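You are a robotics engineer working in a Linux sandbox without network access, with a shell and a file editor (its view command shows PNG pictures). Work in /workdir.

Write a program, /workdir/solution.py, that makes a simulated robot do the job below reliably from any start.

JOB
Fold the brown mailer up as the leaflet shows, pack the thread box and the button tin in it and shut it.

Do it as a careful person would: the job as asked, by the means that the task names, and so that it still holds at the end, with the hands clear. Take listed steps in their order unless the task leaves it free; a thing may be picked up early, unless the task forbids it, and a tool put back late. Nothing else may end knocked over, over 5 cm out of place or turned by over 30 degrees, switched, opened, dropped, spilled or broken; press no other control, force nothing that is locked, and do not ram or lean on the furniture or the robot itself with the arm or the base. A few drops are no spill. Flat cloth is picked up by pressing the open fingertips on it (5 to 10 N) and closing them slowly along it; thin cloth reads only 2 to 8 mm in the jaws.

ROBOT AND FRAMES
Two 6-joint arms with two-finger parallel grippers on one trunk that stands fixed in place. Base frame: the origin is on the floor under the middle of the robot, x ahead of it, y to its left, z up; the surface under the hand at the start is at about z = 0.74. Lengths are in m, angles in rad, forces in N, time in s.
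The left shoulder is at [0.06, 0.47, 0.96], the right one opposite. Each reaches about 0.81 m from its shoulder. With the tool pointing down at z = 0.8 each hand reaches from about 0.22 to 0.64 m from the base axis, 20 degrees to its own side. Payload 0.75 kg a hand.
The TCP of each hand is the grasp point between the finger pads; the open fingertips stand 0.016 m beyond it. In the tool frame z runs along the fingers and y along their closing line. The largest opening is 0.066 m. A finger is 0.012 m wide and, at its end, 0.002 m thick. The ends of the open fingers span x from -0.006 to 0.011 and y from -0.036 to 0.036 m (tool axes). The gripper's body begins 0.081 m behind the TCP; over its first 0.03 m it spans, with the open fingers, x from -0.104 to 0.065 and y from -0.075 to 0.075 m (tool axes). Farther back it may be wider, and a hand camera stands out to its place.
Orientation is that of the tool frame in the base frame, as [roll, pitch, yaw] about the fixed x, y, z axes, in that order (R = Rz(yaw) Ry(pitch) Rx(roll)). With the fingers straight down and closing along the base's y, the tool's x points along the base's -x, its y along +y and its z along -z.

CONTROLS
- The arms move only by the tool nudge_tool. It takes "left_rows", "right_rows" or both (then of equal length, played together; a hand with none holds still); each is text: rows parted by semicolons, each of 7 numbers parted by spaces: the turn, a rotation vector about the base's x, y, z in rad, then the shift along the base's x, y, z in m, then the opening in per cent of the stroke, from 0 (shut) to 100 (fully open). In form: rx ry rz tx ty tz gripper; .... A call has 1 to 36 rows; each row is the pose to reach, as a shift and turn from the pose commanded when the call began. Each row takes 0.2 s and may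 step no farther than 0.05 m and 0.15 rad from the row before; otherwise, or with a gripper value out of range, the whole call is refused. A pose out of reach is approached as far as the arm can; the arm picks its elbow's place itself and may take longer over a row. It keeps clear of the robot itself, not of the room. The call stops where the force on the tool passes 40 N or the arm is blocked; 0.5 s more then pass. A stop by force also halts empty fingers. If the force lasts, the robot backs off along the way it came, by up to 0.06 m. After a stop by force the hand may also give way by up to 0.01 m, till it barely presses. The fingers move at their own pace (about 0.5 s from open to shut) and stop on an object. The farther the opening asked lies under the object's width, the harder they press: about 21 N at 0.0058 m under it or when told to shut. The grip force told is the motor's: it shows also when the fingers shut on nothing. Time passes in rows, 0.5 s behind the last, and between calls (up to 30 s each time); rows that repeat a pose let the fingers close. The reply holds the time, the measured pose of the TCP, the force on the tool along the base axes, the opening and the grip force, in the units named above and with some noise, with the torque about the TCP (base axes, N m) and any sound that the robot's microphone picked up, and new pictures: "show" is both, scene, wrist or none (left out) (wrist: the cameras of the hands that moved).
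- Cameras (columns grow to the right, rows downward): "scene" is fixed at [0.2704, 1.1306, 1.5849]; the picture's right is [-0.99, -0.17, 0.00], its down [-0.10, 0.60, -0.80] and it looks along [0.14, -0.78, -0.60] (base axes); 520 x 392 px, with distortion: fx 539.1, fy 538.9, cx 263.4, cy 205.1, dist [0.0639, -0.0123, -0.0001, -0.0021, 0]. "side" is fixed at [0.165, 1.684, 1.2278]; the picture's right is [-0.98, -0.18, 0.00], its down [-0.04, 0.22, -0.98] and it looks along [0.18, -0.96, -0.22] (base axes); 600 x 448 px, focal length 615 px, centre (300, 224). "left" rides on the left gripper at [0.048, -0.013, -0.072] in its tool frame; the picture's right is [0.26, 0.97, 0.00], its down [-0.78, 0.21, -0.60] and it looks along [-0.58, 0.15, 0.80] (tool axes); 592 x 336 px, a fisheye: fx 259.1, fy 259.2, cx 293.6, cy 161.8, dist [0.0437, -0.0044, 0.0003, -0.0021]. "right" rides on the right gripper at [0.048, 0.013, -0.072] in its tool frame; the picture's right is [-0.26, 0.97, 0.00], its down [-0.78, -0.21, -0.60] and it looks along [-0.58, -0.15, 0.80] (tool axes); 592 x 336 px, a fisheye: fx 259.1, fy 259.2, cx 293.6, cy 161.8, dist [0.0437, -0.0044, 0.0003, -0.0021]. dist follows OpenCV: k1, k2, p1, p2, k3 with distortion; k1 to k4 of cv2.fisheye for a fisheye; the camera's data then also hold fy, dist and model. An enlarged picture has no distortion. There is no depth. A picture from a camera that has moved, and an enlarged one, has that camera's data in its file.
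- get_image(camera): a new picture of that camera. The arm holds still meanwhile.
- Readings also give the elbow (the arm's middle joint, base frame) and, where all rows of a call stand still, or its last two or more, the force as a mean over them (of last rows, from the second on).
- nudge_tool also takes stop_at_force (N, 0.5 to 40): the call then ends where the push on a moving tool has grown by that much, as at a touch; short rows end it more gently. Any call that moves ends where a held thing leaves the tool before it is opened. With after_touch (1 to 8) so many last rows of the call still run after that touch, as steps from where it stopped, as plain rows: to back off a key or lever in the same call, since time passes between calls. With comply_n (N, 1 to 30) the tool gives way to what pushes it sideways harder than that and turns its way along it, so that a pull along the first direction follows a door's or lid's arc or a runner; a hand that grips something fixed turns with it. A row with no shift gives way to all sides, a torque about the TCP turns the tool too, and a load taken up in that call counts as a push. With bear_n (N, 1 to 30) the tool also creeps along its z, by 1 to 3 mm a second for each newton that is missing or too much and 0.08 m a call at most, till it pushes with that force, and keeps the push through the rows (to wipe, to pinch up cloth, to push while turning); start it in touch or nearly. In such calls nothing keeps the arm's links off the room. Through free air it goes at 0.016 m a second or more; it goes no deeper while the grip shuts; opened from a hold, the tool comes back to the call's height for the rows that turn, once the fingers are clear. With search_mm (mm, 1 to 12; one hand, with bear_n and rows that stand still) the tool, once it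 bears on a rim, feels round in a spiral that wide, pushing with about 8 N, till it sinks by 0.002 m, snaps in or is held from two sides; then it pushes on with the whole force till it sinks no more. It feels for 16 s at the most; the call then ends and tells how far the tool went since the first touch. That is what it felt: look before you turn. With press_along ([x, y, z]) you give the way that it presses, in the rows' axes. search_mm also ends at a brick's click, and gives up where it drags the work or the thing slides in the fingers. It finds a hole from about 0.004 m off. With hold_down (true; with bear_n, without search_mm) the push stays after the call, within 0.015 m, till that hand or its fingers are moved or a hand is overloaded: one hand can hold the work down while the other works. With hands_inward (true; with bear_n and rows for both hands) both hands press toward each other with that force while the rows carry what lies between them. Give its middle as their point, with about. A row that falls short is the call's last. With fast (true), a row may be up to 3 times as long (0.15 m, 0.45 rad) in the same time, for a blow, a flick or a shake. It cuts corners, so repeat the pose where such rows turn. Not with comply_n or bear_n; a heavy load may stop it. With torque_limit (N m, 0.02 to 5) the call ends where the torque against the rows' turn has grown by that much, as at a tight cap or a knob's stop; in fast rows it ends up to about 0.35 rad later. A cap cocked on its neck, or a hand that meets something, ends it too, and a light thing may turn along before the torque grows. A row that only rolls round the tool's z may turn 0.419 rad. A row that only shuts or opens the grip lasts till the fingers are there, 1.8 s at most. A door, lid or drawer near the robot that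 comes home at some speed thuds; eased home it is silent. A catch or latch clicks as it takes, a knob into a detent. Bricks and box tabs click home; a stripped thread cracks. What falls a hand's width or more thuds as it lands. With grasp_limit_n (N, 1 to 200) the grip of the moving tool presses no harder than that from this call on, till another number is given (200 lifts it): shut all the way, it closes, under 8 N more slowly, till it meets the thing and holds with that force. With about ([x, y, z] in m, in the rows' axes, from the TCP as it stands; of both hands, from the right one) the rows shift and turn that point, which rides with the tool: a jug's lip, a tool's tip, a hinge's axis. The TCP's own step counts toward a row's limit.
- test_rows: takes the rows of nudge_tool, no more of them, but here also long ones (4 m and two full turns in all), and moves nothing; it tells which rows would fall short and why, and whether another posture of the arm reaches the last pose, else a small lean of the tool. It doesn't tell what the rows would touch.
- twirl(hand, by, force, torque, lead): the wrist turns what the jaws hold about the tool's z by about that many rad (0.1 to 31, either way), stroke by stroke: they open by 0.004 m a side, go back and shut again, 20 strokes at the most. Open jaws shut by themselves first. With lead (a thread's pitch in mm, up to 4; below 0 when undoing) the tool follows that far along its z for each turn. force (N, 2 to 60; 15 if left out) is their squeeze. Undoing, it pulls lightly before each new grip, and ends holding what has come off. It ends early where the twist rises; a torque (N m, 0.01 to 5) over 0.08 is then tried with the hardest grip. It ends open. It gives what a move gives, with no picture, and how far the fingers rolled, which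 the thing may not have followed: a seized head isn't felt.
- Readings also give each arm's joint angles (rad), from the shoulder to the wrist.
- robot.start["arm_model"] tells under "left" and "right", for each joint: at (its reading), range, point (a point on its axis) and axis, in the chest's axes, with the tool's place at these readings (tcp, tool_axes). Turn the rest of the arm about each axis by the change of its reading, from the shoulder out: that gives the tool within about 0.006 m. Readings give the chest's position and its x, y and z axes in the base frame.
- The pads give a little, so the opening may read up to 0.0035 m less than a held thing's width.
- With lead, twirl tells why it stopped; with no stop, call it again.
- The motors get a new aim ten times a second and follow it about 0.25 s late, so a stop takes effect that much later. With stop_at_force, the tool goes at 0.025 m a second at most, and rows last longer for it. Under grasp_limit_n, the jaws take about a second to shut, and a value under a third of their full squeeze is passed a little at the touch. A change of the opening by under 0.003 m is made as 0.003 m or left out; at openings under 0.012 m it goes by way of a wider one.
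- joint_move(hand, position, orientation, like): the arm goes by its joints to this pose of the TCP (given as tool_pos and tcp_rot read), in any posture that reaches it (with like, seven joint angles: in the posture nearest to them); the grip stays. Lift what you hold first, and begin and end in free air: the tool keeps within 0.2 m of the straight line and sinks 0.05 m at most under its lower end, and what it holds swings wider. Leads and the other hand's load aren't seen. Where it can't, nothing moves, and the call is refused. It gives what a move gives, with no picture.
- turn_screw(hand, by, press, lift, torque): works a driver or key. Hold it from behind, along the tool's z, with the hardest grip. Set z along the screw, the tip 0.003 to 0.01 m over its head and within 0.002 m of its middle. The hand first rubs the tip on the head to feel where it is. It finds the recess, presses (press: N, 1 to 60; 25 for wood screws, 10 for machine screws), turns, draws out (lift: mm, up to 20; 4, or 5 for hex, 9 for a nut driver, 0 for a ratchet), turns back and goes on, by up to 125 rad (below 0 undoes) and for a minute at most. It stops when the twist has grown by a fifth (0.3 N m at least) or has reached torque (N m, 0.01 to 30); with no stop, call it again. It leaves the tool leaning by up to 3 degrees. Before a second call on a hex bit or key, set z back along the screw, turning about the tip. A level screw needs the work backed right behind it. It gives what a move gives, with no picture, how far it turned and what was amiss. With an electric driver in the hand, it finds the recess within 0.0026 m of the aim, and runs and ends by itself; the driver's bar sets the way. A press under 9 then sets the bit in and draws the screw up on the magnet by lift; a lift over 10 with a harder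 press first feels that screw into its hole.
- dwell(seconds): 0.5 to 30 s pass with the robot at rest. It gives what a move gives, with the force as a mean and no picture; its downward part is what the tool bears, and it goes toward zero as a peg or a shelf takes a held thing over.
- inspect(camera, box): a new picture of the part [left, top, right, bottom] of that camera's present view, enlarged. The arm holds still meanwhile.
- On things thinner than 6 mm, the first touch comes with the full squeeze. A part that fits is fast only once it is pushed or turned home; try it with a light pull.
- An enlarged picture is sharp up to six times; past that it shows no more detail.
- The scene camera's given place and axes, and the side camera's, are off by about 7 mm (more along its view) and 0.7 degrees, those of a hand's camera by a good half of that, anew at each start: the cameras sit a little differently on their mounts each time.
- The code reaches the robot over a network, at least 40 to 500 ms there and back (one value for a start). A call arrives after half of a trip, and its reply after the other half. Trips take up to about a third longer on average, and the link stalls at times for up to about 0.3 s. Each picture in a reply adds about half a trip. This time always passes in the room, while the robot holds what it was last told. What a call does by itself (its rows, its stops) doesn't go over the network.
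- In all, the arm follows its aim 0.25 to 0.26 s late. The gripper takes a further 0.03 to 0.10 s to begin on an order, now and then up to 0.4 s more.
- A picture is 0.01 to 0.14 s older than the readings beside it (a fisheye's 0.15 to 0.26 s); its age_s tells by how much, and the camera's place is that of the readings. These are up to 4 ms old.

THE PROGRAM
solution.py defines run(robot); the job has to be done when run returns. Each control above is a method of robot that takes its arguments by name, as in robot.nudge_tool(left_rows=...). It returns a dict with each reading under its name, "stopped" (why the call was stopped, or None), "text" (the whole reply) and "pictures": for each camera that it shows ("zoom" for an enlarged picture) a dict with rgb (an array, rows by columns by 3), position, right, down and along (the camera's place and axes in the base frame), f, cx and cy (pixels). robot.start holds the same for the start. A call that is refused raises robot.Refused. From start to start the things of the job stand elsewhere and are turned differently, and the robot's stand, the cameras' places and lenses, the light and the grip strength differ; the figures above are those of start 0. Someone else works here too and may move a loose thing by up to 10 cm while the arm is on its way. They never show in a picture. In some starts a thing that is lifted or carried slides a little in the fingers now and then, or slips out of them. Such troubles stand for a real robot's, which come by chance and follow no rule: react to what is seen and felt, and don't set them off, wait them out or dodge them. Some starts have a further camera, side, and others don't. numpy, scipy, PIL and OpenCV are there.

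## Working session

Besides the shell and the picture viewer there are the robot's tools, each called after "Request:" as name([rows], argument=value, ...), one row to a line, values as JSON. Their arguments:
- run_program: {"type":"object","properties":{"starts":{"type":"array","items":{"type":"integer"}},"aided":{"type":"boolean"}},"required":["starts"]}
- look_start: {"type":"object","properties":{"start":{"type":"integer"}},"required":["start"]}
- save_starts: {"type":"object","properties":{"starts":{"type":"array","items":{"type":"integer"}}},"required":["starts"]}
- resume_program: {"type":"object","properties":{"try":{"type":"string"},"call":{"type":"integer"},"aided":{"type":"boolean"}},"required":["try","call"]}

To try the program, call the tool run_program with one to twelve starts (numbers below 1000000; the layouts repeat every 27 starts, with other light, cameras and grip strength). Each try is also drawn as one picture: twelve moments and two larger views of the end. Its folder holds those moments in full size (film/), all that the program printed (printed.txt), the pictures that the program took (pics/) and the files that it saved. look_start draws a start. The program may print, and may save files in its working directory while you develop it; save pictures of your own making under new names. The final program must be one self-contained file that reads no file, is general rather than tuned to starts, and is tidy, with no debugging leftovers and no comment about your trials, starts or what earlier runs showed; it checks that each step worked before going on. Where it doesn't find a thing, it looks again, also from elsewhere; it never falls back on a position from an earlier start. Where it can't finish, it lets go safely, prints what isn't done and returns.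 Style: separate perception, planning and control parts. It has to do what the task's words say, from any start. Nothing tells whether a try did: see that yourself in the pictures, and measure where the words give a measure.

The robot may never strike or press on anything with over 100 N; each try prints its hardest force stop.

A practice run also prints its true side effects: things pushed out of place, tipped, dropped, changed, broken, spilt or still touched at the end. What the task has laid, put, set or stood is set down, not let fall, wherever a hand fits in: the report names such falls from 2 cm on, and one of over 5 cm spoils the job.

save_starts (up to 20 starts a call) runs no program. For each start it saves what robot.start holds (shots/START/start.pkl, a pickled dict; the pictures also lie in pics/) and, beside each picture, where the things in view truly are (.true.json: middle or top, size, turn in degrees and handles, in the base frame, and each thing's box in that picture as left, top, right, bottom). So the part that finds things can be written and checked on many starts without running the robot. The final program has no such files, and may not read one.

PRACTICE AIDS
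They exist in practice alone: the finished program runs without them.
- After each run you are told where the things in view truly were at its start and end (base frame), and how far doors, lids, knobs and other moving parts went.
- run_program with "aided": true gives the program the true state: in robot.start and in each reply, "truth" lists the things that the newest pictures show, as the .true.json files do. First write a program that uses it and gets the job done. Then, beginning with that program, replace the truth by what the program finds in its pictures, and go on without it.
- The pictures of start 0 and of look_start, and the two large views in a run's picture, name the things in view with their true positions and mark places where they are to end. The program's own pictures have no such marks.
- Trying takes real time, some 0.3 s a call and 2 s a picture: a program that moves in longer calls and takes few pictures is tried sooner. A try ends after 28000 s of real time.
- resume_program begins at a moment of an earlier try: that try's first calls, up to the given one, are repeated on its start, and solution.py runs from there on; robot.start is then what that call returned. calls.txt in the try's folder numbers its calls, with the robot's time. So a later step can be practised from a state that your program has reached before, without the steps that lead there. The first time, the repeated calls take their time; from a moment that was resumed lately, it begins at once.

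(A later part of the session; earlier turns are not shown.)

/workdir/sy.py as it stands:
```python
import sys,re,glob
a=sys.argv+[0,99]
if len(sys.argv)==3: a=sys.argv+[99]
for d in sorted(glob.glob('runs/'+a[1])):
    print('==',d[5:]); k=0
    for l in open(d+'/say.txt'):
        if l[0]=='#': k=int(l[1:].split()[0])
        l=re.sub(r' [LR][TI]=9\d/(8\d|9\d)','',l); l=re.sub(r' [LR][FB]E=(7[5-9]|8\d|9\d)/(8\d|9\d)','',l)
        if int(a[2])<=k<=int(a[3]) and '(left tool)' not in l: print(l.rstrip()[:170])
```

```bash
cd /workdir; cat src/f_skills.py
```

```text
# ---------------------------------------------------------------- control: the moves on the mailer
# Points are in mm and attitudes in degrees, in the mailer's frame.

class Skills:
    def __init__(self, arms, mailer):
        self.arms, self.mailer = arms, mailer
        self.last_grasp = None

    def travel(self, hand, tip, width=None):
        if width is not None:
            hand.grip = 100 * width * MM / OPENING
        self.arms.travel(hand, tip, self.mailer)

    def park(self, hand):
        self.travel(hand, rest_pose(hand))

    def follow(self, hand, stops, **options):
        """Go through pairs of a pose and an opening in mm."""
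        self.arms.move(hand, *(tip for tip, _ in stops), widths=[width * MM for _, width in stops], **options)

    # Holding the mailer

    def touch_down(self, hand, hold, width, force):
        """Bear on the flat card with both fingertips; `hold` is a spot, a lean and a spin."""
        high, over, down = way_down(self.mailer, hold)
        self.travel(hand, high, width)
        self.arms.move(hand, over)
        self.arms.settle(hand)
        self.arms.move(hand, down, speed=0.02)
        self.arms.press(hand, force)

    def pinch(self, hand, force, *way):
        """Come down over a wall and take it by its faces."""
        self.travel(hand, drawn_back(way[0], 0.045), 32)
        self.arms.settle(hand)
        self.arms.move(hand, *way, speed=0.06)
        self.arms.set_grip(hand, 0, grasp_limit_n=force)
        if hand.width < 0.6 * MM:
            raise Failure("the fingers shut on nothing")

    def hold_flat(self, hand):
        self.touch_down(hand, flat_hold(hand, self.mailer), 0, 13)

    def hold_floor(self, hand):
        self.touch_down(hand, ((18, -68), (-22, -37), 165), 0, 13)

    def hold_front(self, hand):
        """Take the front wall, which sets it upright."""
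        self.pinch(hand, 15, *(front_grasp(hand, self.mailer, angle) for angle in (self.mailer.angles["front"], 90)))
        self.mailer.angles["front"] = 88

    def hold_side(self, hand):
        """Take a finished side wall and bear down on it; the left hand stays clear of the folded wing."""
        u, lean, spin = (-22, 35, 0) if hand.side == "left" else (0, 17, 180)
        self.pinch(hand, FULL_GRIP, self.mailer.tool((u, 84 * SIDES[hand.side], 44), (-lean, 0), spin))
        self.arms.press(hand, 12)

    def hold_ear(self, hand):
        """Take a back ear and bear down on it, which draws the back wall upright."""
        mailer, side, name = self.mailer, SIDES[hand.side], f"{hand.side} back ear"

        def grasp(angle):  # the ear turned a little outward leaves room for the other hand
            ear = mailer.moved_with(name, {"back": 90, name: 90}, {"back": angle, name: 78})
            return ear.tool((20, 84.8 * side, 28), (-32, 0), -180 * side)

        self.pinch(hand, FULL_GRIP, grasp(mailer.angles["back"]))
        hand.push = -12 * UP
        self.arms.move(hand, grasp(93), speed=0.01)
        mailer.angles["back"] = 89

    def let_go(self, hand):
        """Stop bearing down, open the fingers if they hold anything, and draw back."""
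        arms = self.arms
        hand.push = np.zeros(3)
        if hand.goal[2, 3] < TABLE_Z + 10 * MM:
            arms.move(hand, shifted(hand.goal, 15 * MM * UP), speed=0.04)
        else:
            arms.play({hand: [hand.aim]})
            arms.set_grip(hand, max(hand.width, 0.026))
        arms.move(hand, drawn_back(hand.goal, 0.055))

    def withdraw(self, hand):
        """Get a hand clear of the work from wherever it stands; it keeps a good that it carries."""
        if hand.width < 0.03:
            hand.load = np.zeros((0, 3))
        try:
            if len(hand.load):
                self.arms.move(hand, shifted(hand.goal, 0.05 * UP), speed=0.05)
            elif hand.goal[2, 3] < TABLE_Z + 0.2:
                self.let_go(hand)
        except Failure:
            self.arms.anchor(hand)

    def drag(self, hand, target):
        """Slide the flat blank along the table under both fingertips, which lag and slip by a third in a turn."""
        arms, mailer = self.arms, self.mailer
        self.touch_down(hand, drag_hold(hand, mailer, target), 30, 11)
        end = target @ inverse(mailer.frame) @ hand.goal
        way, turn = (end - hand.goal)[:3, 3], rotvec(end[:3, :3] @ hand.goal[:3, :3].T)
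        hand.push += 3.5 * way / max(np.linalg.norm(way), 0.02)
        arms.move(hand, turn_about(end[:3, 3], turn / 2 + np.clip(turn, -0.06, 0.06)) @ end, speed=0.05)
        arms.settle(hand, UP)
        mailer.frame = target
        self.let_go(hand)

    def slide(self, hand, target):
        """Slide the mailer to a place by the wall that the hand pinches, and bear down on it there."""
        arms, mailer = self.arms, self.mailer
        hand.push = np.zeros(3)
        arms.move(hand, target @ inverse(mailer.frame) @ hand.goal, speed=0.05)
        arms.settle(hand, UP)
        arms.press(hand, 10)
        mailer.frame = target

    def slip_under(self, hand, way, rise, tilt):
        """The other hand lifts and tilts the mailer by its front wall while this one slips a finger under the card."""
        arms, holder = self.arms, self.arms.other(hand)
        self.travel(hand, way[0], 66)
        arms.move(hand, way[1])
        arms.settle(hand)
        held, trim, holder.push = holder.goal, holder.trim, np.zeros(3)
        roll = self.mailer.frame[:3, 0] * SIDES[hand.side] * np.radians(tilt)
        arms.move(holder, shifted(turn_about(held[:3, 3], roll) @ held, rise * MM * UP), speed=0.03)
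        arms.settle(holder)
        arms.move(hand, *way[2:], speed=0.05)
        holder.trim = trim
        arms.move(holder, held, speed=0.03)
        arms.press(holder, 10)

    # Front and back wall

    def prise_front(self, hand):
        """Raise the flat front wall by its edge: one finger closes on the edge, the other bears
        on the floor behind the crease, and the hand turns about that one."""
        arms, mailer = self.arms, self.mailer
        near, far = -1, 1

        def tool(finger, u, z, turn):
            return mailer.tool((u, 24, z), (turn, 0), -90, finger * hand.width / 2 / MM)

        def height(finger):
            return apply(inverse(mailer.frame) @ hand.tip, [0, finger * hand.width / 2, 0])[2] / MM

        self.travel(hand, mailer.tool((-84, 24, 50), (-4, 0), -90), 66)
        arms.move(hand, tool(near, -117, 6.5, -4), speed=0.06)
        arms.settle(hand)
        arms.move(hand, tool(near, -117, -3, -4), speed=0.02)
        table = height(near)
        arms.move(hand, tool(near, -116, table + 0.5, -4), tool(near, -109.5, table + 0.5, -4), speed=0.015)
        arms.settle(hand, UP)
        lean, pivot = -2.4, table + 3
        for _ in range(4):
            hand.aim = hand.joints_for(tool(far, -43.5, pivot, lean))
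            arms.press(hand, 11, far, 2 * mailer.frame[:3, 0])
            pivot = height(far)
            step = pivot - height(near)
            if 2.3 < step < 3.3:
                break
            lean -= np.degrees((2.9 - step) * MM / OPENING)
        arms.set_grip(hand, 50 * MM, grasp_limit_n=5)
        if hand.width > 56 * MM:
            for rock in (0.7, 0):
                arms.play({hand: [hand.joints_for(tool(far, -43.5, pivot, lean + rock))] * 2})
            arms.move(hand, tool(far, -43.5, pivot, lean + 8), speed=0.015)
            lean = 40
            arms.move(hand, tool(far, -43.5, pivot, lean), speed=0.025)
            mailer.angles["front"] = 19
        hand.push = np.zeros(3)
        arms.move(hand, tool(far, -47, pivot + 15, lean), speed=0.06)
        hand.grip = 100.0
        arms.move(hand, tool(far, -55, pivot + 55, 0))

    def fold_front(self, hand):
        """Sweep the front wall over, far past the right angle at which it is to rest, and hold it till the crease sets."""
        def fingers(*way):
            return [self.mailer.tool((u, -32, z), (0, 21), -90, -33.3) for u, z in way]

        self.travel(hand, *fingers((-118, 60)), 66)
        self.arms.move(hand, *fingers((-118, 20)))
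        self.arms.settle(hand)
        self.arms.move(hand, *fingers((-118, 6), (-108, 8), (-98, 22), (-85, 34), (-72, 42), (-55, 47), (-36, 45),
                                      (-23, 36), (-13, 23)), speed=0.04)
        self.arms.wait(8)
        self.arms.move(hand, *fingers((-30, 42), (-55, 50), (-70, 55)), speed=0.05)
        self.arms.move(hand, *fingers((-70, 100)))
        self.mailer.angles.update({"front": 83, "left front ear": -8, "right front ear": -8})

    def slip_under_lid(self, hand):
        self.slip_under(hand, [self.mailer.tool((150, v, z), (0, 55), 0, 33.3)
                               for v, z in ((155, 45), (144, 7), (70, 5))], 36, 8)

    def lift_back(self, hand):
        """With a finger under the lid, raise it and the back wall half way."""
        def finger(angle, v, lean, spin):
            return self.mailer.tool(behind_back_wall(angle, 93, v, 2.5), lean, spin, 33.3)

        way = [finger(*stop) for stop in ((8, 64, (0, 55), 0), (15, 56, (0, 55), -5), (30, 55, (0, 55), -20),
                                          (50, 55, (0, 55), -40), (70, 55, (0, 55), -60), (85, 58, (8, 52), -78))]
        self.arms.move(hand, *way, speed=0.05)
        self.arms.wait(4)
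        self.arms.move(hand, way[4], way[3], finger(28, 55, (0, 55), -25), finger(28, 150, (0, 55), -25))
        self.mailer.angles["back"] = 42

    def fold_back(self, hand):
        """Push the raised back wall over by the lid, and hold it till the crease sets."""
        def fingers(*way):
            return [self.mailer.tool(behind_back_wall(angle, radius, v, 4), lean, spin) for angle, radius, v, lean, spin in way]

        self.travel(hand, *fingers((25, 95, 150, (20, 55), -60)), 0)
        self.arms.move(hand, *fingers((25, 95, 50, (20, 55), -60), (55, 95, 50, (20, 55), -60), (75, 95, 50, (25, 50), -70),
                                      (92, 93, 50, (28, 40), -80), (105, 90, 50, (25, 25), -90), (122, 87, 50, (15, 18), -90),
                                      (135, 76, 45, (8, 15), -90)), speed=0.09)
        self.arms.move(hand, *fingers((141, 62, 40, (5, 12), -90), (143, 52, 40, (0, 10), -90)), speed=0.04)
        for _ in range(5):  # the ears' corners now rub on the sides, and only give way to a steady push
            hand.aim = hand.joints.copy()
            self.arms.press(hand, 13, aside=-8 * self.mailer.frame[:3, 0])
            self.arms.wait(2)
            if (hand.tip - self.mailer.frame)[2, 3] < 33 * MM:
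                break
        self.arms.wait(5)
        hand.push = np.zeros(3)
        self.arms.move(hand, *fingers((138, 56, 45, (8, 15), -90), (120, 72, 50, (15, 18), -90), (105, 85, 50, (25, 25), -90), (80, 85, 50, (35, 35), -90),
                                      (65, 85, 50, (35, 40), -90), (65, 85, 150, (25, 35), -90)))
        self.mailer.angles.update({"back": 87, "left back ear": -16, "right back ear": -16})

    def nudge_back(self, hand):
        """Straddle a flat wing and push the back wall upright by the lid; let it come back gently."""
        finger = partial(astride_wing, hand, self.mailer)
        behind = 68 + 120 * np.tan(np.radians(90 - self.mailer.angles["back"]))
        self.travel(hand, finger(behind, 150), 66)
        self.arms.move(hand, finger(behind, 66))
        self.arms.move(hand, finger(44, 66), speed=0.04)
        self.arms.move(hand, finger(75, 66), speed=0.02)
        self.arms.move(hand, finger(90, 70), finger(90, 150))

    def lay_wing_back(self, hand):
        """Push a wing that stands a little forward out of the side's way."""
        finger = partial(astride_wing, hand, self.mailer)
        self.travel(hand, finger(85, 160), 66)
        self.arms.move(hand, finger(85, 112))
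        self.arms.settle(hand)
        self.arms.move(hand, finger(122, 112), speed=0.04)
        self.arms.move(hand, finger(95, 112), finger(95, 160))
        self.mailer.angles[f"{hand.side} wing"] = 0

    # Ears and sides

    def fold_ear(self, hand, end):
        """Push an ear round with the shut fingers, far past the right angle at which it is to rest."""
        arms, mailer, name = self.arms, self.mailer, f"{hand.side} {end} ear"
        beside = partial(beside_ear, hand, mailer, end)
        start, gap = np.clip(mailer.angles[name], -30, 0), 27 if end == "back" else 20
        self.travel(hand, beside(start, 70, gap), 0)
        arms.move(hand, beside(start, 38, gap))
        arms.settle(hand)
        arms.move(hand, *map(beside, (start, 10, 35, 60, 90, 120, 140, 158)), speed=0.06)
        arms.wait(3)
        arms.move(hand, beside(140), beside(115), beside(85), beside(75, 38, 10), speed=0.08)
        mailer.angles.update({name: 88, "back": min(mailer.angles["back"], 76)})
        arms.move(hand, drawn_back(hand.goal, 0.06))

    def raise_side(self, hand):
        """Slip one open finger under a side and swing it upright."""
        side = SIDES[hand.side]

        def fingers(*way):
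            return [self.mailer.tool((-12, side * (88.2 + radius * np.cos(np.radians(angle))), radius * np.sin(np.radians(angle))),
                                     (0, 42 * side), 0, 33.3 * side) for radius, angle in way]

        self.slip_under(hand, fingers((150, 16), (138, 6), (126, 5), (111, 4)), 18, 3.5)
        self.arms.move(hand, *fingers((105, 15), (98, 30), (95, 50), (92, 75), (88, 96)), speed=0.08)
        self.arms.wait(3)
        self.arms.move(hand, *fingers((92, 80), (110, 55), (150, 40)))
        self.mailer.angles[f"{hand.side} outer"] = 48

    def push_side_over(self, hand):
        """Push a raised side over its ears with the inner finger."""
        finger = partial(astride_side, hand, self.mailer)
        self.travel(hand, *finger(200, 72, 66, 20))
        self.follow(hand, [finger(130, 85, 66, 12), finger(90, 92, 66, 5), finger(66, 97, 66), finger(54, 94, 66)], speed=0.07)

    def squeeze_side(self, hand):
        """Go down astride a side that has been pushed over, and squeeze its two walls together."""
        finger = partial(astride_side, hand, self.mailer)
        self.follow(hand, [finger(44, 78, 66), finger(42, 61, 66), finger(45, 46, 58), finger(54, 31, 42)], speed=0.04)
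        self.follow(hand, [finger(60, 20, 32), finger(65, 11, 25, 0, -4)], speed=0.03)
        hand.grip = 0.0
        self.arms.move(hand, finger(80, 11.5, 9.5, 0, 3)[0], speed=0.012, grasp_limit_n=FULL_GRIP)

    def loosen_side(self, hand):
        """Let a squeezed side spring half way back, for another try."""
        finger = partial(astride_side, hand, self.mailer)
        hand.push = np.zeros(3)
        self.follow(hand, [finger(62, 24, 30), finger(54, 33, 42), finger(45, 46, 58), finger(42, 61, 66)],
                    speed=0.03, grasp_limit_n=FULL_GRIP)

    def stroke_side(self, hand):
        """Stroke a rolled side downward under a light grip, which draws its tab into the slot."""
        arms, side = self.arms, SIDES[hand.side]
        high, low = (self.mailer.tool((-10, side * 85, z), (-8, 0), -180 * side) for z in (32, 21))
        hand.push = np.zeros(3)
        arms.set_grip(hand, 0.014)
        arms.move(hand, high, speed=0.05)
        arms.set_grip(hand, 0, grasp_limit_n=14)
        hand.push = -16 * UP
        arms.move(hand, low, speed=0.01)

    # Goods

    def pick_up(self, hand, good):
        arms, grasp = self.arms, choose_grasp(hand, good, self.mailer)
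        self.travel(hand, shifted(grasp, 0.035 * UP), 66)
        arms.settle(hand)
        arms.move(hand, grasp, speed=0.05)
        arms.set_grip(hand, good.size[1] + 4 * MM)
        arms.set_grip(hand, 0, grasp_limit_n=10)
        if not good.fills(hand.width):
            raise Failure(f"the fingers missed the {good.name}")
        hand.load, self.last_grasp = apply(inverse(grasp) @ good.frame, good.rims), grasp
        arms.move(hand, shifted(grasp, 0.05 * UP))

    def put_back(self, hand):
        """Set the held good down where it was picked up."""
        self.travel(hand, shifted(self.last_grasp, 0.05 * UP))
        self.arms.move(hand, self.last_grasp, speed=0.04)
        hand.load = np.zeros((0, 3))
        self.arms.set_grip(hand, OPENING)
        self.arms.move(hand, shifted(self.last_grasp, 0.06 * UP))

    def put_in(self, hand, good):
        """Set the held good down on the mailer's floor, right of its middle."""
        arms = self.arms

        def over(rise, u=0):
            return self.mailer.tool((u, -22, 8.5 + rise), (-17, -3), 180)

        self.travel(hand, over(90, -22))
        if not good.fills(hand.width):
            hand.load = np.zeros((0, 3))
            raise Failure(f"the {good.name} slipped from the fingers")
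        arms.move(hand, over(70))
        arms.settle(hand)
        arms.move(hand, over(10), speed=0.07)
        arms.settle(hand)
        arms.move(hand, over(-2), speed=0.02)
        arms.set_grip(hand, good.size[1] + 6 * MM)
        hand.load, good.frame = np.zeros((0, 3)), self.mailer.frame @ pose(position=(0, -22 * MM, CARD / 2))
        arms.move(hand, over(65))

    def push_left(self, hand):
        """Make room for the second good: the opening fingers slide the first one to the left."""
        def spot(v, z, roll):
            return self.mailer.tool((0, v, z), (-17, -roll), 180)

        self.travel(hand, spot(-52, 72, 0), 0)
        self.arms.move(hand, spot(-52, 9, 0))
        self.follow(hand, [(spot(-17, 9, 4), 66)], speed=0.025, grasp_limit_n=FULL_GRIP)
        self.follow(hand, [(spot(-22, 15, 4), 55), (spot(-22, 85, 6), 55)])

    # Lid

    def fold_wing(self, hand):
        """Sweep a wing round with one finger, then squeeze it toward the lid with both.
        The finger leads the wing by as much as arm, lid and box give way."""
        side = SIDES[hand.side]

        def fingers(*way):
            stops = []
            for angle, radius, lead, width in way:
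                sine, cosine = np.sin(np.radians(angle)), np.cos(np.radians(angle))
                spot = (51.5 - radius * sine - lead * cosine, side * (76.8 + radius * cosine - lead * sine), 114)
                stops.append((self.mailer.tool(spot, (0, 60 * side), -90 * side, -side * width / 2), width))
            return stops

        self.travel(hand, *fingers((0, 85, -20, 50))[0])
        self.follow(hand, fingers((0, 43, -16, 50)))
        self.arms.settle(hand)
        self.follow(hand, fingers((0, 43, 0, 50), (25, 43, 9, 50), (50, 43, 12, 54), (75, 42, 12, 54), (100, 40, 10, 46)),
                    speed=0.04, grasp_limit_n=FULL_GRIP)
        self.follow(hand, fingers((125, 37, 5, 33), (150, 35, 0, 21)), speed=0.025)
        self.arms.wait(8)
        self.follow(hand, fingers((125, 36, -3, 38), (100, 38, -3, 48), (75, 42, -6, 50), (45, 75, -3, 50)), speed=0.06)
        self.mailer.angles[f"{hand.side} wing"] = 87

    def fold_tuck(self, hand):
        """Pinch the tuck flap from the side and turn it about its crease."""
        arms, mailer = self.arms, self.mailer

        def grasp(angle):
            tuck = mailer.moved_with("tuck", {"back": 90}, {**mailer.angles, "tuck": angle})
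            return tuck.tool((51.5, -55, 189), (0, -88), -90)

        now = mailer.angles["tuck"]
        self.pinch(hand, FULL_GRIP, grasp(now))
        arms.move(hand, *map(grasp, np.linspace(now, 110, 6)[1:]), speed=0.06)
        arms.wait(4)
        arms.move(hand, grasp(85), grasp(65), speed=0.08)
        mailer.angles["tuck"] = 61
        arms.set_grip(hand, 0.03)
        arms.move(hand, drawn_back(hand.goal, 0.065))

    def shut_lid(self, hand):
        """Take lid and tuck flap across their corner, lead the flap in behind the front wall and press the lid down."""
        mailer = self.mailer

        def on_tuck(lid, tuck, width, rise=0):
            return mailer.tool(corner_spots(lid, tuck, 32)[0] + rise * UP, (15, 10), -90, -width / 2), width

        def on_both(lid, tuck):
            front, rear = corner_spots(lid, tuck)
            return mailer.tool((front + rear) / 2, (90 - lid - tuck / 2, 0), -90), np.linalg.norm(front - rear)

        self.travel(hand, *on_tuck(0, 60, 66, 30))
        self.arms.settle(hand)
        self.follow(hand, [on_tuck(0, 65, 66), on_tuck(6, 90, 60), on_tuck(14, 104, 48), on_both(22, 114)], speed=0.035)
        self.follow(hand, [on_both(35, 120), on_both(50, 120), on_both(60, 120), on_both(68, 118)], speed=0.035)
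        self.follow(hand, [on_lid(mailer, 72, 28, 50), on_lid(mailer, 80, 15)], speed=0.03)
        self.press_lid(hand)

    def press_lid(self, hand):
        """Press the lid down with one finger, and hold it till its crease sets."""
        self.arms.move(hand, on_lid(self.mailer, 92, 5)[0], speed=0.03)
        self.arms.press(hand, 6, 1)
        self.arms.wait(8)
        hand.push = np.zeros(3)
        self.arms.move(hand, shifted(hand.goal, 0.06 * UP), speed=0.04)
        self.mailer.angles.update(dict.fromkeys(("lid", "tuck", "left wing", "right wing"), 90))
```

```bash
cd /workdir; cat src/d_planning.py src/e_control.py
```

```text
# ---------------------------------------------------------------- planning

def survey_poses(hand, mailer):
    """Poses that show the blank to a hand's camera from differing postures."""
    spot = apply(mailer, [0.03, 0.03 * SIDES[hand.side], 0])
    way = spot - hand.kinematics.shoulder
    facing = rot(UP * np.arctan2(way[1], way[0]))
    poses = []
    for back, aside, spin, distance in [(10, 0, 0, 0.14), (35, -20, 60, 0.12), (0, 15, 100, 0.11),
                                        (35, 0, 0, 0.09), (30, 25, -50, 0.12), (5, -20, -100, 0.11)]:
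        for more in range(0, 60, 5):
            rotation = facing @ attitude((-back - more, aside), spin)
            tip = pose(rotation, spot - rotation[:, 2] * (distance + more * MM))
            if hand.margin(tip) > 0.1 and tip[2, 3] > TABLE_Z + 0.06:
                poses.append(tip)
                break
    return poses


def drawn_back(tip, distance):
    return shifted(tip, -distance * tip[:3, 2])


def ease(hand, way):
    """How safely a hand can follow straight lines through the poses; below 0 it cannot."""
    tips = [between(a, b, part) for a, b in zip(way, way[1:]) for part in (0, 0.25, 0.5, 0.75)] + [way[-1]]
    rows = [hand.joints_for(tip) for tip in tips]
    margin = min(hand.kinematics.margin(joints) for joints in rows)
    if margin < 0 or np.abs(np.diff(rows + rows[-1:], axis=0)).max() > 0.7:
        return -1.0
    return min(margin, 10 * min(platform_distance(hand_points(tip, OPENING)) for tip in tips) - 0.01)


def easiest(options, rate, enough=0.15):
    """The first option that rates well enough, else the best."""
    best = (0.0, None)
    for option in options:
        rating = rate(option)
        if rating >= enough:
            return option
        best = max(best, (rating, option), key=lambda pair: pair[0])
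    if best[1] is None:
        raise Failure("a place is out of the hand's reach")
    return best[1]


def arm_solid(hand, joints):
    """Points of a hand and its forearm, and their radii."""
    tip, axes = hand.tip_at(joints), hand.kinematics.chain(joints)[1]
    points = np.vstack([hand_points(tip, hand.grip * OPENING / 100), apply(tip, hand.load)])
    forearm = np.linspace(axes[2], axes[4], 10)
    return np.vstack([points, forearm]), np.r_[np.zeros(len(points)), np.full(len(forearm), 0.04)]


def clearance(hand, joints, mailer, other):
    """The least distance of an arm from the mailer, the other arm, the platform and low things on the table."""
    (points, radii), (others, other_radii) = arm_solid(hand, joints), arm_solid(other, other.aim)
    gaps, nearest = cKDTree(others).query(points)
    return min((mailer.distance(points) - radii).min(), (gaps - radii - other_radii[nearest]).min(),
               platform_distance(points), points[:, 2].min() - TABLE_Z - 0.02)


def rest_pose(hand):
    side = SIDES[hand.side]
    return pose(attitude(spin=-30 * side), (0.34, 0.33 * side, 0.98))


def watch_poses(hand, mailer):
    """Poses beside the mailer from which the hand's camera sees all of it, the best first."""
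    side, (x, y) = SIDES[hand.side], mailer.frame[:2, 3]
    poses = [pose(attitude((15, 45 * side), -15 * side), (x + 0.01, y + 0.125 * side, TABLE_Z + 0.21)),
             pose(attitude((0, 15 * side), -50 * side), (np.clip(x - 0.05, 0.28, 0.34), y + 0.2 * side, TABLE_Z + 0.225)),
             rest_pose(hand)]
    if mailer.angles["lid"] > 45:  # only a low view shows how far the lid stands over the walls
        poses.insert(0, pose(attitude((12, 68 * side), -15 * side), (x - 0.005, y + 0.19 * side, TABLE_Z + 0.125)))
    return ([tip for tip in poses if hand.margin(tip) > 0.08] + poses[-1:] * 2)[:3]


def look_down_pose(hand, spot):
    """A pose that shows a spot on the table to the hand's camera, clear of its fingers."""
    way = np.append(unit((hand.kinematics.shoulder - spot)[:2]), 0)
    rotations = [attitude(lean * way[:2], spin) for lean in (15, 30, 45) for spin in (180, 90 * SIDES[hand.side])]
    spots = [spot + way * max(0, np.linalg.norm((hand.kinematics.shoulder - spot)[:2]) - reach) for reach in (1, 0.6)]
    return easiest([drawn_back(pose(rotation, spot), 0.19) for spot in spots for rotation in rotations], hand.margin)


def front_grasp(hand, mailer, angle):
    """The pose in which a hand straddles the front wall, when this stands at that angle."""
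    side = SIDES[hand.side]
    return mailer.tool((-51.5 - 48 / np.tan(np.radians(angle)), 28 * side, 42), (0, 38 if side > 0 else -45), -90 * side)


def front_ease(hand, mailer, target):
    grasp = front_grasp(hand, mailer, mailer.angles["front"])
    return ease(hand, [drawn_back(grasp, 0.045), grasp, front_grasp(hand, Mailer(target), 90)])


def way_down(mailer, hold):
    """Poses that bring the fingertips down on the flat card at a spot, with a lean and a spin."""
    over = mailer.tool((*hold[0], 12), *hold[1:])
    return [shifted(drawn_back(over, 0.04), 0.03 * UP), over, shifted(over, -9 * MM * UP)]


def flat_hold(hand, mailer):
    """Where the right hand bears on the flat right side, out of the way of the walls."""
    holds = [((-15, -129), (lean, -41), 89) for lean in (0, -8, -16, -24)]
    return easiest(holds, lambda hold: ease(hand, way_down(mailer, hold)), 0.1)


def drag_hold(hand, mailer, target):
    holds = [((25, v), (0, lean), -90) for lean in (0, 15, 30) for v in (0, 35)]
    return easiest(holds, lambda hold: min(ease(hand, way_down(m, hold)) for m in (mailer, Mailer(target))))


def grasps_of(good):
    """Grasps across a good, first those that lean as the hand must lean in the mailer."""
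    return [good.frame @ pose(rot(UP * np.radians(turn)) @ attitude((-lean, 0), 180), 7 * MM * UP)
            for lean in (17, 9, 0) for turn in range(0, 360, 30 if good.round else 180)]


def grasp_ease(hand, mailer, grasp):
    """How safely a hand can come down to a grasp, past the mailer."""
    way = [shifted(grasp, rise * UP) for rise in (0.08, 0.04, 0)]
    return min(ease(hand, way), 15 * (min(mailer.distance(hand_points(tip, OPENING)).min() for tip in way) - 0.01))


def choose_grasp(hand, good, mailer):
    return easiest(grasps_of(good), partial(grasp_ease, hand, mailer), 0.25)


def corner_spots(lid, tuck, radius=30):
    """Spots in mm on the outer faces of tuck flap and lid, near their crease, when they stand at those angles."""
    frames = panel_frames({"back": 90, "lid": lid, "tuck": tuck})
    return [apply(frames[name], np.array([210.2 + r, 15, -1.5]) * MM) / MM for name, r in (("tuck", radius), ("lid", -radius))]


def on_lid(mailer, lid, lean, width=66):
    """A pose with the rear finger on the lid, and the opening in mm."""
    return mailer.tool(corner_spots(lid, 90)[1], (-lean, 0), -90, width / 2), width


def work_places(table_edge, z):
    """Where the mailer is to lie for prising up its front wall, for the work on its flat sides and for
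    the rest: clear of the platform, the table's edge and the tray, and within both hands' reach."""
    first, second, third = np.maximum([0.355, 0.37, 0.355], table_edge + np.array([0.14, 0.07, 0.07]))
    return [flat_pose(x, y, 0, z) for x, y in ((first, 0.215), (second, 0.215), (third, 0.095 - (third - 0.355) / 2))]


def lies_at(mailer, place, distance, degrees):
    offset = inverse(place) @ mailer.frame
    return np.linalg.norm(offset[:2, 3]) < distance and abs(rotvec(offset[:3, :3])[2]) < np.radians(degrees)


def behind_back_wall(angle, radius, v, gap):
    """A point in mm behind the back wall or the lid, when these stand at that angle."""
    sine, cosine = np.sin(np.radians(angle)), np.cos(np.radians(angle))
    return 51.5 + radius * cosine + gap * sine, v, radius * sine - gap * cosine


def plan_travel(hand, tip, mailer, other):
    """Postures through which a hand gets to a pose, by the joints' direct ways, without touching anything."""
    side, here = SIDES[hand.side], hand.goal
    aside = [shifted(end, shift) for shift in ([0, 0, 0.06], [0, 0.08 * side, 0.06], [0, 0.15 * side, 0.12]) for end in (here, tip)]
    pairs = list(zip(aside[::2], aside[1::2]))
    routes = [()] + [(via,) for via in aside] + pairs + [(rest_pose(hand),)] + [(a, rest_pose(hand), b) for a, b in pairs]
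    routes = [[*map(hand.joints_for, route), hand.joints_near(tip)] for route in routes]
    routes = [route for route in routes if min(map(hand.kinematics.margin, route)) > 0]

    def room(route):
        return min(clearance(hand, joints, mailer, other)
                   for a, b in zip([hand.aim] + route, route) for joints in np.linspace(a, b, int(np.abs(b - a).max() / 0.1) + 3))

    if not routes:
        raise Failure(f"the {hand.side} hand cannot reach {np.round(tip[:3, 3], 2)}")
    at_ends = min(clearance(hand, joints, mailer, other) for joints in (hand.aim, routes[0][-1]))
    return easiest(routes, lambda route: 1 + room(route), 1 + min(0.015, at_ends - 2 * MM))


# For each ear, the hand's lean as it begins to push, its lean at the end, and its spin.
EAR_ATTITUDES = {"left back ear": ((8, 49), (-18, 47), -180), "right back ear": ((-2, -51), (-12, -47), 0),
                 "left front ear": ((15, 45), (15, 45), -180), "right front ear": ((12, -47), (12, -47), 210)}


def beside_ear(hand, mailer, end, angle, radius=35, gap=3):
    """The pose of the shut fingers behind an ear that stands at that angle. They rise as it
    turns and touch it with their tips only, so that its lower edge stays off the card."""
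    name, part = f"{hand.side} {end} ear", np.clip(angle / 60, 0, 1)
    first, last, spin = EAR_ATTITUDES[name]
    flat = ((67 + 8 * part) * (1 if end == "back" else -1), SIDES[hand.side] * (84.8 + radius), -gap)
    u, v, z = apply(panel_frames({**mailer.angles, name: angle})[name], np.array(flat) * MM) / MM
    return mailer.tool((u, v, max(z, 15)), np.add(first, part * np.subtract(last, first)), spin)



def astride_wing(hand, mailer, u, v):
    """A pose of the open hand about a wing of the upright lid, with its rear finger at that place in mm."""
    side = SIDES[hand.side]
    return mailer.tool((u, v * side, 112), (0, 48 * side), -90 * side, 33 * side)


def astride_side(hand, mailer, v, z, width, spin=0, lean=0):
    """A pose of the hand about a side, with its inner finger at that place in mm, and the opening."""
    side = SIDES[hand.side]
    return mailer.tool((-12, side * v, z), (-8, lean * side), (spin - 180) * side, side * width / 2), width


SEARCH_SPOTS = np.array([(x, y, TABLE_Z) for x, y in ((0.4, -0.2), (0.33, -0.07), (0.5, -0.1), (0.5, -0.33), (0.3, -0.35), (0.36, 0.1))])


# ---------------------------------------------------------------- control: the arms

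FRICTION = np.array([3, 13, 11, 6, 8, 8]) * 1e-3  # how far each joint trails its command, rad
STIFFNESS = np.array([45, 265, 227, 10.4, 37, 10.4])  # N m a radian
MOST_TRIM = np.array([0.08, 0.03, 0.03, 0.2, 0.08, 0.08])  # as much as some 10 N at the fingertips need
ROW_TIME = 0.2


def step_length(a, b):
    """The step between two poses, as a part of the longest that a row may take."""
    return max(np.linalg.norm((b - a)[:3, 3]) / 0.048, np.linalg.norm(rotvec(b[:3, :3] @ a[:3, :3].T)) / 0.145)


def short_steps(commands, steps):
    """The steps (for each hand a pose and a grip), with the too long ones split."""
    out = []
    for step in steps:
        parts = int(max(step_length(commands[hand], step[hand][0]) for hand in step)) + 1
        out += [{hand: (between(commands[hand], goal, (i + 1) / parts), grip) for hand, (goal, grip) in step.items()}
                for i in range(parts)]
        commands = {hand: goal for hand, (goal, _) in step.items()}
    return out


class Hand:
    """One arm. Poses given to it are true poses of the point between the fingertips."""

    def __init__(self, side, start):
        self.side = side
        self.kinematics = Kinematics(start, side)
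        self.offsets, self.trim, self.heading = np.zeros(6), np.zeros(6), np.zeros(6)
        self.push, self.pushing_finger = np.zeros(3), 0
        self.load = np.zeros((0, 3))  # points of what the hand carries
        self.read(start)
        self.aim, self.grip, self.anchored = self.joints.copy(), 100.0, False
        self.told_mount = inverse(self.kinematics.forward(self.joints)) @ Picture(start["pictures"][side]).told
        self.mount = self.seen_mount = self.told_mount
        self.mount_weight = np.diag(1 / MOUNT_SPREAD)
        self.command = self.kinematics.forward(self.joints + self.sag(self.joints))

    def read(self, reply):
        self.joints = np.array(reply[f"{self.side}_joint angles"])[Kinematics.JOINTS]
        self.width = reply[f"{self.side}_gripper_width"]
        self.force = np.array(reply[f"{self.side}_ft_force"])

    def tip_at(self, joints):
        return self.kinematics.forward(joints + self.offsets) @ pose(position=TIP)

    def joints_for(self, tip):
        joints = self.kinematics.solve(tip @ pose(position=-TIP))
        return None if joints is None else joints - self.offsets

    def joints_near(self, tip):
        """Joint angles for a pose; at the end of the arm's reach, for that pose leaned a little."""
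        joints = self.joints_for(tip)
        for lean in np.radians([2, 4, 6, 8]):
            if self.kinematics.margin(joints) > 0.04:
                break
            axes = [rot(UP * way) @ [lean, 0, 0] for way in np.radians(range(0, 360, 30))]
            joints = max((self.joints_for(turn_about(tip[:3, 3], axis) @ tip) for axis in axes), key=self.kinematics.margin)
        return joints

    def margin(self, tip):
        return self.kinematics.margin(self.joints_for(tip))

    @property
    def tip(self):
        return self.tip_at(self.joints)

    @property
    def goal(self):
        return self.tip_at(self.aim)

    @property
    def camera(self):
        return self.kinematics.forward(self.joints + self.offsets) @ self.mount

    def parts(self):
        """Points of the convex parts of hand and forearm, as they stand."""
        elbow, _, wrist = self.kinematics.chain(self.joints)[1][2:5]
        forearm = np.linspace(elbow, wrist, 6)[:, None] + 0.04 * np.vstack([np.eye(3), -np.eye(3)])
        return hand_parts(self.tip, self.width) + [forearm.reshape(-1, 3)]

    def sag(self, joints):
        """What to add to the joints' command against their sagging under the arm's weight."""
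        upper, fore = np.sin(joints[1] + self.kinematics.crook), np.sin(joints[1] + joints[2])
        return -np.array([0, 0.012 * upper + 0.009 * fore, 0.007 * fore, 0, 0, 0])

    def strain(self, joints):
        """What to add to the joints' command so that the pushing finger exerts its push."""
        lever = self.kinematics.forward(joints)[:3, :3] @ (TIP + [0, self.pushing_finger * self.width / 2, 0])
        return self.kinematics.jacobian(joints).T @ np.r_[self.push, np.cross(lever, self.push)] / STIFFNESS

    def command_for(self, joints):
        """Take `joints` as the next aim; the pose to command for it, leading each joint by its friction."""
        self.heading = np.clip(self.heading + (joints - self.aim) / (0.03 if self.push.any() else 0.003), -1, 1)
        self.aim = joints
        return self.kinematics.forward(joints + self.sag(joints) + self.strain(joints) + self.trim + FRICTION * self.heading)

    def rows(self, steps):
        """The text of one call's rows, from pairs of a pose to command and a grip."""
        begin, self.command = self.command, steps[-1][0]
        rows = [(*rotvec(c[:3, :3] @ begin[:3, :3].T), *(c - begin)[:3, 3], grip) for c, grip in steps]
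        return ";".join(" ".join(f"{x:.6f}" for x in row) for row in rows)

    def halted(self):
        """A stop has made the measured pose the commanded one."""
        self.aim, self.command = self.joints.copy(), self.kinematics.forward(self.joints)
        self.trim, self.push = np.zeros(6), np.zeros(3)

    def correct(self, bearing, gain=0.8):
        """Trim the command by what the hand misses of its aim, except along the direction it bears on."""
        level = self.joints_for(shifted(self.goal, bearing * (bearing @ (self.tip - self.goal)[:3, 3])))
        miss = (self.aim if level is None else level) - self.joints
        overshot = (miss * self.heading < 0) & (np.abs(miss) > 0.002)
        self.heading = np.where(overshot, -np.sign(self.heading), self.heading)
        self.trim = np.clip(self.trim + gain * miss * np.where(overshot, 0.5, 1), -MOST_TRIM, MOST_TRIM)

    def row_counts(self, tips, speed):
        counts = []
        for a, b in zip([self.goal, *tips], tips):
            turn = np.linalg.norm(rotvec(b[:3, :3] @ a[:3, :3].T))
            way = max(np.linalg.norm((b - a)[:3, 3]), turn * 0.1)
            counts.append(max(1, int(np.ceil(max(way / (speed * ROW_TIME), turn / 0.1) - 0.01))))
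        return counts

    def line(self, tips, speed=0.1):
        """Joint angles, row by row, along straight lines through the poses."""
        rows = [self.joints_near(between(a, b, (k + 1) / count))
                for a, b, count in zip([self.goal, *tips], tips, self.row_counts(tips, speed)) for k in range(count)]
        if min(self.kinematics.margin(joints) for joints in rows) < 0:
            raise Failure(f"the {self.side} hand cannot reach {np.round(tips[-1][:3, 3], 3)}")
        return rows

    def swing(self, postures):
        """Joint angles, row by row, on the joints' direct ways through the postures."""
        rows = []
        for a, b in zip([self.aim] + postures, postures):
            rates = [self.kinematics.jacobian(joints) @ (b - a) for joints in np.linspace(a, b, 5)]
            count = int(max(max(np.linalg.norm(r[:3]) / 0.033, np.linalg.norm(r[3:]) / 0.11) for r in rates)) + 1
            rows += list(np.linspace(a, b, count + 1)[1:])
        return rows


class Arms:
    """Both arms and the cameras."""

    def __init__(self, robot):
        self.robot = robot
        self.hands = {side: Hand(side, robot.start) for side in SIDES}
        self.left, self.right = self.hands["left"], self.hands["right"]
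        self.reply, self.clicks = None, 0

    def call(self, control, **arguments):
        """Use one of the robot's moving controls and take in its readings."""
        try:
            self.reply = getattr(self.robot, control)(**arguments)
        except self.robot.Refused as refusal:
            raise Stopped(f"a move was refused: {refusal}") from refusal
        self.clicks += "click" in (self.reply.get("heard") or "")
        for hand in self.hands.values():
            hand.read(self.reply)

    def anchor(self, hand, command=None):
        """Make the commanded pose known by giving it outright; where that is refused, the measured one has to do."""
        command = hand.command_for(hand.aim) if command is None else command
        hand.command, hand.anchored = hand.kinematics.forward(hand.joints), False
        with suppress(Stopped):
            self.call("joint_move", hand=hand.side, position=command[:3, 3].tolist(), like=np.insert(hand.joints, 2, 0.0).tolist(),
                      orientation=Rotation.from_matrix(command[:3, :3]).as_euler("xyz").tolist())
            hand.command, hand.anchored = command, True

    def play(self, paths, grips=None, **options):
        """Run rows of joint angles; `paths` maps hands to their rows, `grips` gives a grip for each row."""
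        steps = []
        for k in range(max(len(path) for path in paths.values())):
            for hand in paths if grips is not None else ():
                hand.grip = grips[k]
            steps.append({hand: (hand.command_for(path[min(k, len(path) - 1)]), hand.grip) for hand, path in paths.items()})
        while steps:
            steps = short_steps({hand: hand.command for hand in steps[0]}, steps)
            rows = {f"{hand.side}_rows": hand.rows([step[hand] for step in steps[:36]]) for hand in steps[0]}
            self.call("nudge_tool", **rows, **options)
            stopped, done = self.reply["stopped"] or "", 36
            if "left the tool" in stopped:
                done = int(stopped.split("row ")[1].split()[0])
                steps = self.take_up(steps, done)
            elif stopped or "out of reach" in self.reply["text"]:
                for hand in self.hands.values():
                    hand.halted()
                    self.anchor(hand)
                raise Stopped(stopped or "a hand could not follow its way")
            else:
                steps = steps[done:]

    def take_up(self, steps, done):
        """Card that slides between the fingers stops a call and resets both hands' commands: restore
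        them, and give the steps that remain."""
        idle = {hand: (hand.command, hand.grip) for hand in self.hands.values() if hand not in steps[0]}
        for hand in idle:
            self.anchor(hand, hand.kinematics.forward(hand.joints))
        for hand, (command, _) in steps[done - 1].items():
            self.anchor(hand, command)
        return [{**step, **idle} for step in steps[done:] or steps[-1:]]

    def move(self, hand, *tips, speed=0.1, widths=None, **options):
        """Go along straight lines through the poses, with the fingers `widths` apart at them."""
        grips = None
        if widths is not None:
            ends = np.cumsum([0, *hand.row_counts(tips, speed)])
            grips = np.interp(np.arange(ends[-1]) + 1, ends, [hand.grip, *(100 * np.array(widths) / OPENING)]).clip(0, 100)
        self.play({hand: hand.line(tips, speed)}, grips, **options)

    def other(self, hand):
        return self.right if hand is self.left else self.left

    def travel(self, hand, tip, mailer):
        """Go to a pose through free air."""
        hand.trim, hand.push = np.zeros(6), np.zeros(3)
        self.play({hand: hand.swing(plan_travel(hand, tip, mailer, self.other(hand)))})
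        if not hand.anchored:
            self.anchor(hand)

    def set_grip(self, hand, width, **options):
        hand.grip = float(np.clip(100 * width / OPENING, 0, 100))
        self.play({hand: [hand.aim] * 3}, **options)

    def settle(self, hand, bearing=np.zeros(3)):
        """Trim the command until the hand is where it is aimed, except along the direction it bears on."""
        for _ in range(2):
            miss = (hand.tip - hand.goal)[:3, 3]
            if np.linalg.norm(miss - bearing * (bearing @ miss)) < 2 * MM:
                break
            hand.correct(bearing)
            self.play({hand: [hand.aim]})

    def press(self, hand, force, finger=0, aside=0):
        """Bear down where the hand stands with about that force, and push with the vector `aside`."""
        hand.push, hand.pushing_finger = aside - UP * force, finger
        hand.heading = np.clip(hand.strain(hand.aim) / FRICTION, -1, 1)
        self.play({hand: [hand.aim] * 2})

    def wait(self, seconds):
        self.call("dwell", seconds=seconds)

    def look(self, hand):
        picture = Picture(self.robot.get_image(camera=hand.side)["pictures"][hand.side], hand.camera)
        picture.hide(hand.parts()[:2] + self.other(hand).parts())
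        return picture

    def look_over_scene(self):
        picture = Picture(self.robot.get_image(camera="scene")["pictures"]["scene"])
        picture.hide(self.left.parts() + self.right.parts())
        return picture
```

```bash
cd /workdir; for s in 4 5 6 9 10 11 13 14 15; do python sy.py 068_start$s 0 0 | grep -v "> drag" | head -9 | cut -c1-110; done; for r in 064_start28 064_start34 064_start35 064_start50 064_start3 064_start12; do python sy.py $r 0 0 | grep -v "> drag" | head -7| cut -c1-110; done
```

```text
== 068_start4
 O[35] q0.91 (240 124 y-20) d(0 1 1)
#0 [35] t65 prise the front wall up
 O[50] q0.99 (333 210 y-16) d(0 2 1)
 O[63] q0.99 (350 216 y-13) d(0 1 1)
  [69] row 2 (left hand): the force on the tool passed its limit a
 RECOVER[71] stopped in row 2 (left hand): the force on the tool passed its limit at 40 N (the readings prepar
 O[77] q0.99 (350 217 y-13) d(1 2 1)  front=-0/? back=-0/0
 O[91] q0.99 (355 228 y-13) d(0 1 1)
== 068_start5
 O[35] q0.99 (298 76 y13) d(-2 -1 1)
#0 [35] t66 prise the front wall up
 O[51] q1.00 (352 202 y5) d(-1 -1 1)
 O[57] q1.00 (350 201 y6) d(-2 -1 1)
 O[75] q0.99 (352 201 y6) d(0 1 2)  front=24/19
== 068_start6
 O[33] q0.97 (297 66 y-15) d(-1 3 0)
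#0 [33] t74 prise the front wall up
 O[48] q0.99 (355 202 y-16) d(-1 3 0)
 O[63] q0.99 (358 220 y-15) d(-2 3 0)
 O[78] q1.00 (352 226 y-14) d(-1 2 1)
 O[91] q0.99 (351 227 y-14) d(-2 3 1)
 O[106] q0.99 (350 228 y-14) d(-3 3 1)
 O[120] q1.00 (351 227 y-14) d(-3 3 1)
== 068_start9
 O[35] q1.00 (309 91 y-17) d(-0 -2 -0)
#0 [35] t73 prise the front wall up
 O[50] q0.99 (355 212 y-18) d(1 -2 0)
 O[66] q1.00 (357 228 y-17) d(1 -2 0)
 O[80] q0.99 (354 228 y-16) d(0 -3 1)
 O[93] q0.99 (353 229 y-16) d(1 -2 -0)
 O[107] q1.00 (353 229 y-16) d(1 -2 -0)
 O[121] q1.00 (353 229 y-16) d(1 -2 -0)
== 068_start10
 O[35] q0.96 (298 213 y18) d(0 1 0)
#0 [35] t69 prise the front wall up
 O[49] q0.99 (350 212 y11) d(1 -0 -1)
 O[63] q0.99 (357 206 y11) d(0 0 -0)
 O[79] q0.99 (359 205 y11) d(1 0 -0)
 O[93] q0.98 (357 207 y11) d(0 -0 -0)
 O[108] q0.99 (357 207 y11) d(0 -0 -0)
 O[124] q0.99 (358 206 y11) d(1 -0 -0)
== 068_start11
 O[35] q0.88 (343 86 y14) d(1 -1 0)
#0 [35] t67 prise the front wall up
 O[50] q1.00 (372 200 y9) d(2 0 0)
 O[63] q0.99 (370 216 y8) d(2 -1 -0)
 O[69] q0.99 (370 216 y8) d(3 1 -0)
 O[89] q0.98 (376 214 y6) d(4 1 0)  front=22/17
== 068_start13
 O[35] q0.99 (346 144 y22) d(-3 0 1)
#0 [35] t61 prise the front wall up
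 O[50] q1.00 (386 215 y14) d(-4 -0 1)
 O[66] q1.00 (390 199 y13) d(-3 -1 1)
 O[81] q0.99 (386 204 y13) d(-3 -0 1)
 O[96] q0.99 (387 204 y13) d(-3 -0 1)
 O[112] q0.99 (389 203 y13) d(-3 -1 1)
 O[126] q0.99 (388 205 y13) d(-3 -0 1)
== 068_start14
 O[35] q0.99 (292 181 y18) d(-4 -1 -0)
#0 [35] t76 prise the front wall up
 O[50] q0.99 (350 221 y10) d(-4 -2 -1)
 O[65] q0.99 (356 213 y9) d(-4 -2 -1)
 O[79] q1.00 (352 217 y9) d(-4 -2 -0)
 O[94] q0.99 (354 214 y8) d(-4 -2 -1)
 O[109] q0.99 (353 216 y8) d(-4 -2 -1)
 O[122] q0.99 (351 217 y8) d(-4 -2 -1)
== 068_start15
 O[35] q0.99 (367 47 y-12) d(-8 -2 -0)
#0 [35] t80 prise the front wall up
 O[50] q0.99 (415 195 y-14) d(-5 -2 -1)
 O[65] q1.00 (418 223 y-12) d(-5 -2 -0)
 O[78] q1.00 (418 223 y-12) d(-3 -2 -1)
 O[93] q0.99 (410 227 y-10) d(-5 -2 -0)
 O[108] q0.99 (414 224 y-11) d(-6 -2 -1)
 O[124] q1.00 (420 222 y-12) d(-4 -2 -1)
== 064_start28
 O[35] q1.00 (313 190 y4) d(0 1 0)
#0 [35] t63 prise the front wall up
 O[51] q0.99 (357 212 y2) d(1 1 0)
 O[57] q1.00 (355 211 y2) d(-0 0 -1)
 O[78] q0.99 (360 210 y1) d(1 1 -0)  front=19/17
== 064_start34
 O[35] q0.99 (327 249 y11) d(-1 -1 -0)
#0 [35] t70 prise the front wall up
 O[49] q0.99 (362 216 y9) d(-1 -2 0)
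 O[65] q1.00 (366 206 y8) d(-3 -2 0)
 O[80] q1.00 (364 214 y8) d(-2 -1 -0)
 O[86] q0.99 (362 213 y8) d(-2 -1 -0)
== 064_start35
 O[35] q1.00 (398 172 y5) d(-6 2 0)
#0 [35] t64 prise the front wall up
 O[51] q0.99 (447 226 y0) d(-6 2 0)
 O[57] q1.00 (443 225 y0) d(-7 3 -1)
 O[75] q1.00 (446 222 y-1) d(-7 2 -1)  front=20/18
== 064_start50
 O[35] q0.89 (251 169 y-13) d(1 -3 -1)
#0 [35] t65 prise the front wall up
 O[51] q1.00 (355 213 y-6) d(1 -4 -1)
 O[57] q1.00 (353 210 y-6) d(0 -6 -1)
 O[78] q1.00 (356 208 y-7) d(1 -5 -1)  front=21/17
== 064_start3
 O[35] q1.00 (375 167 y6) d(2 8 1)
#0 [35] t65 prise the front wall up
 O[50] q0.99 (403 225 y1) d(1 9 1)
 O[56] q1.00 (400 222 y1) d(-0 8 0)
 O[75] q1.00 (401 221 y1) d(-0 8 1)  front=19/19
== 064_start12
 O[35] q0.98 (400 161 y15) d(-1 -1 0)
#0 [35] t60 prise the front wall up
 O[51] q1.00 (449 222 y8) d(1 -1 -0)
 RECOVER[53] the right hand cannot reach [0.5 0.1 0.7] prepare:1725 hold:1691 hold_flat:1210 touch_down:1197
 O[60] q0.75 (448 221 y8) d(1 -1 1)
 O[76] q1.00 (439 202 y7) d(1 -2 -0)
```

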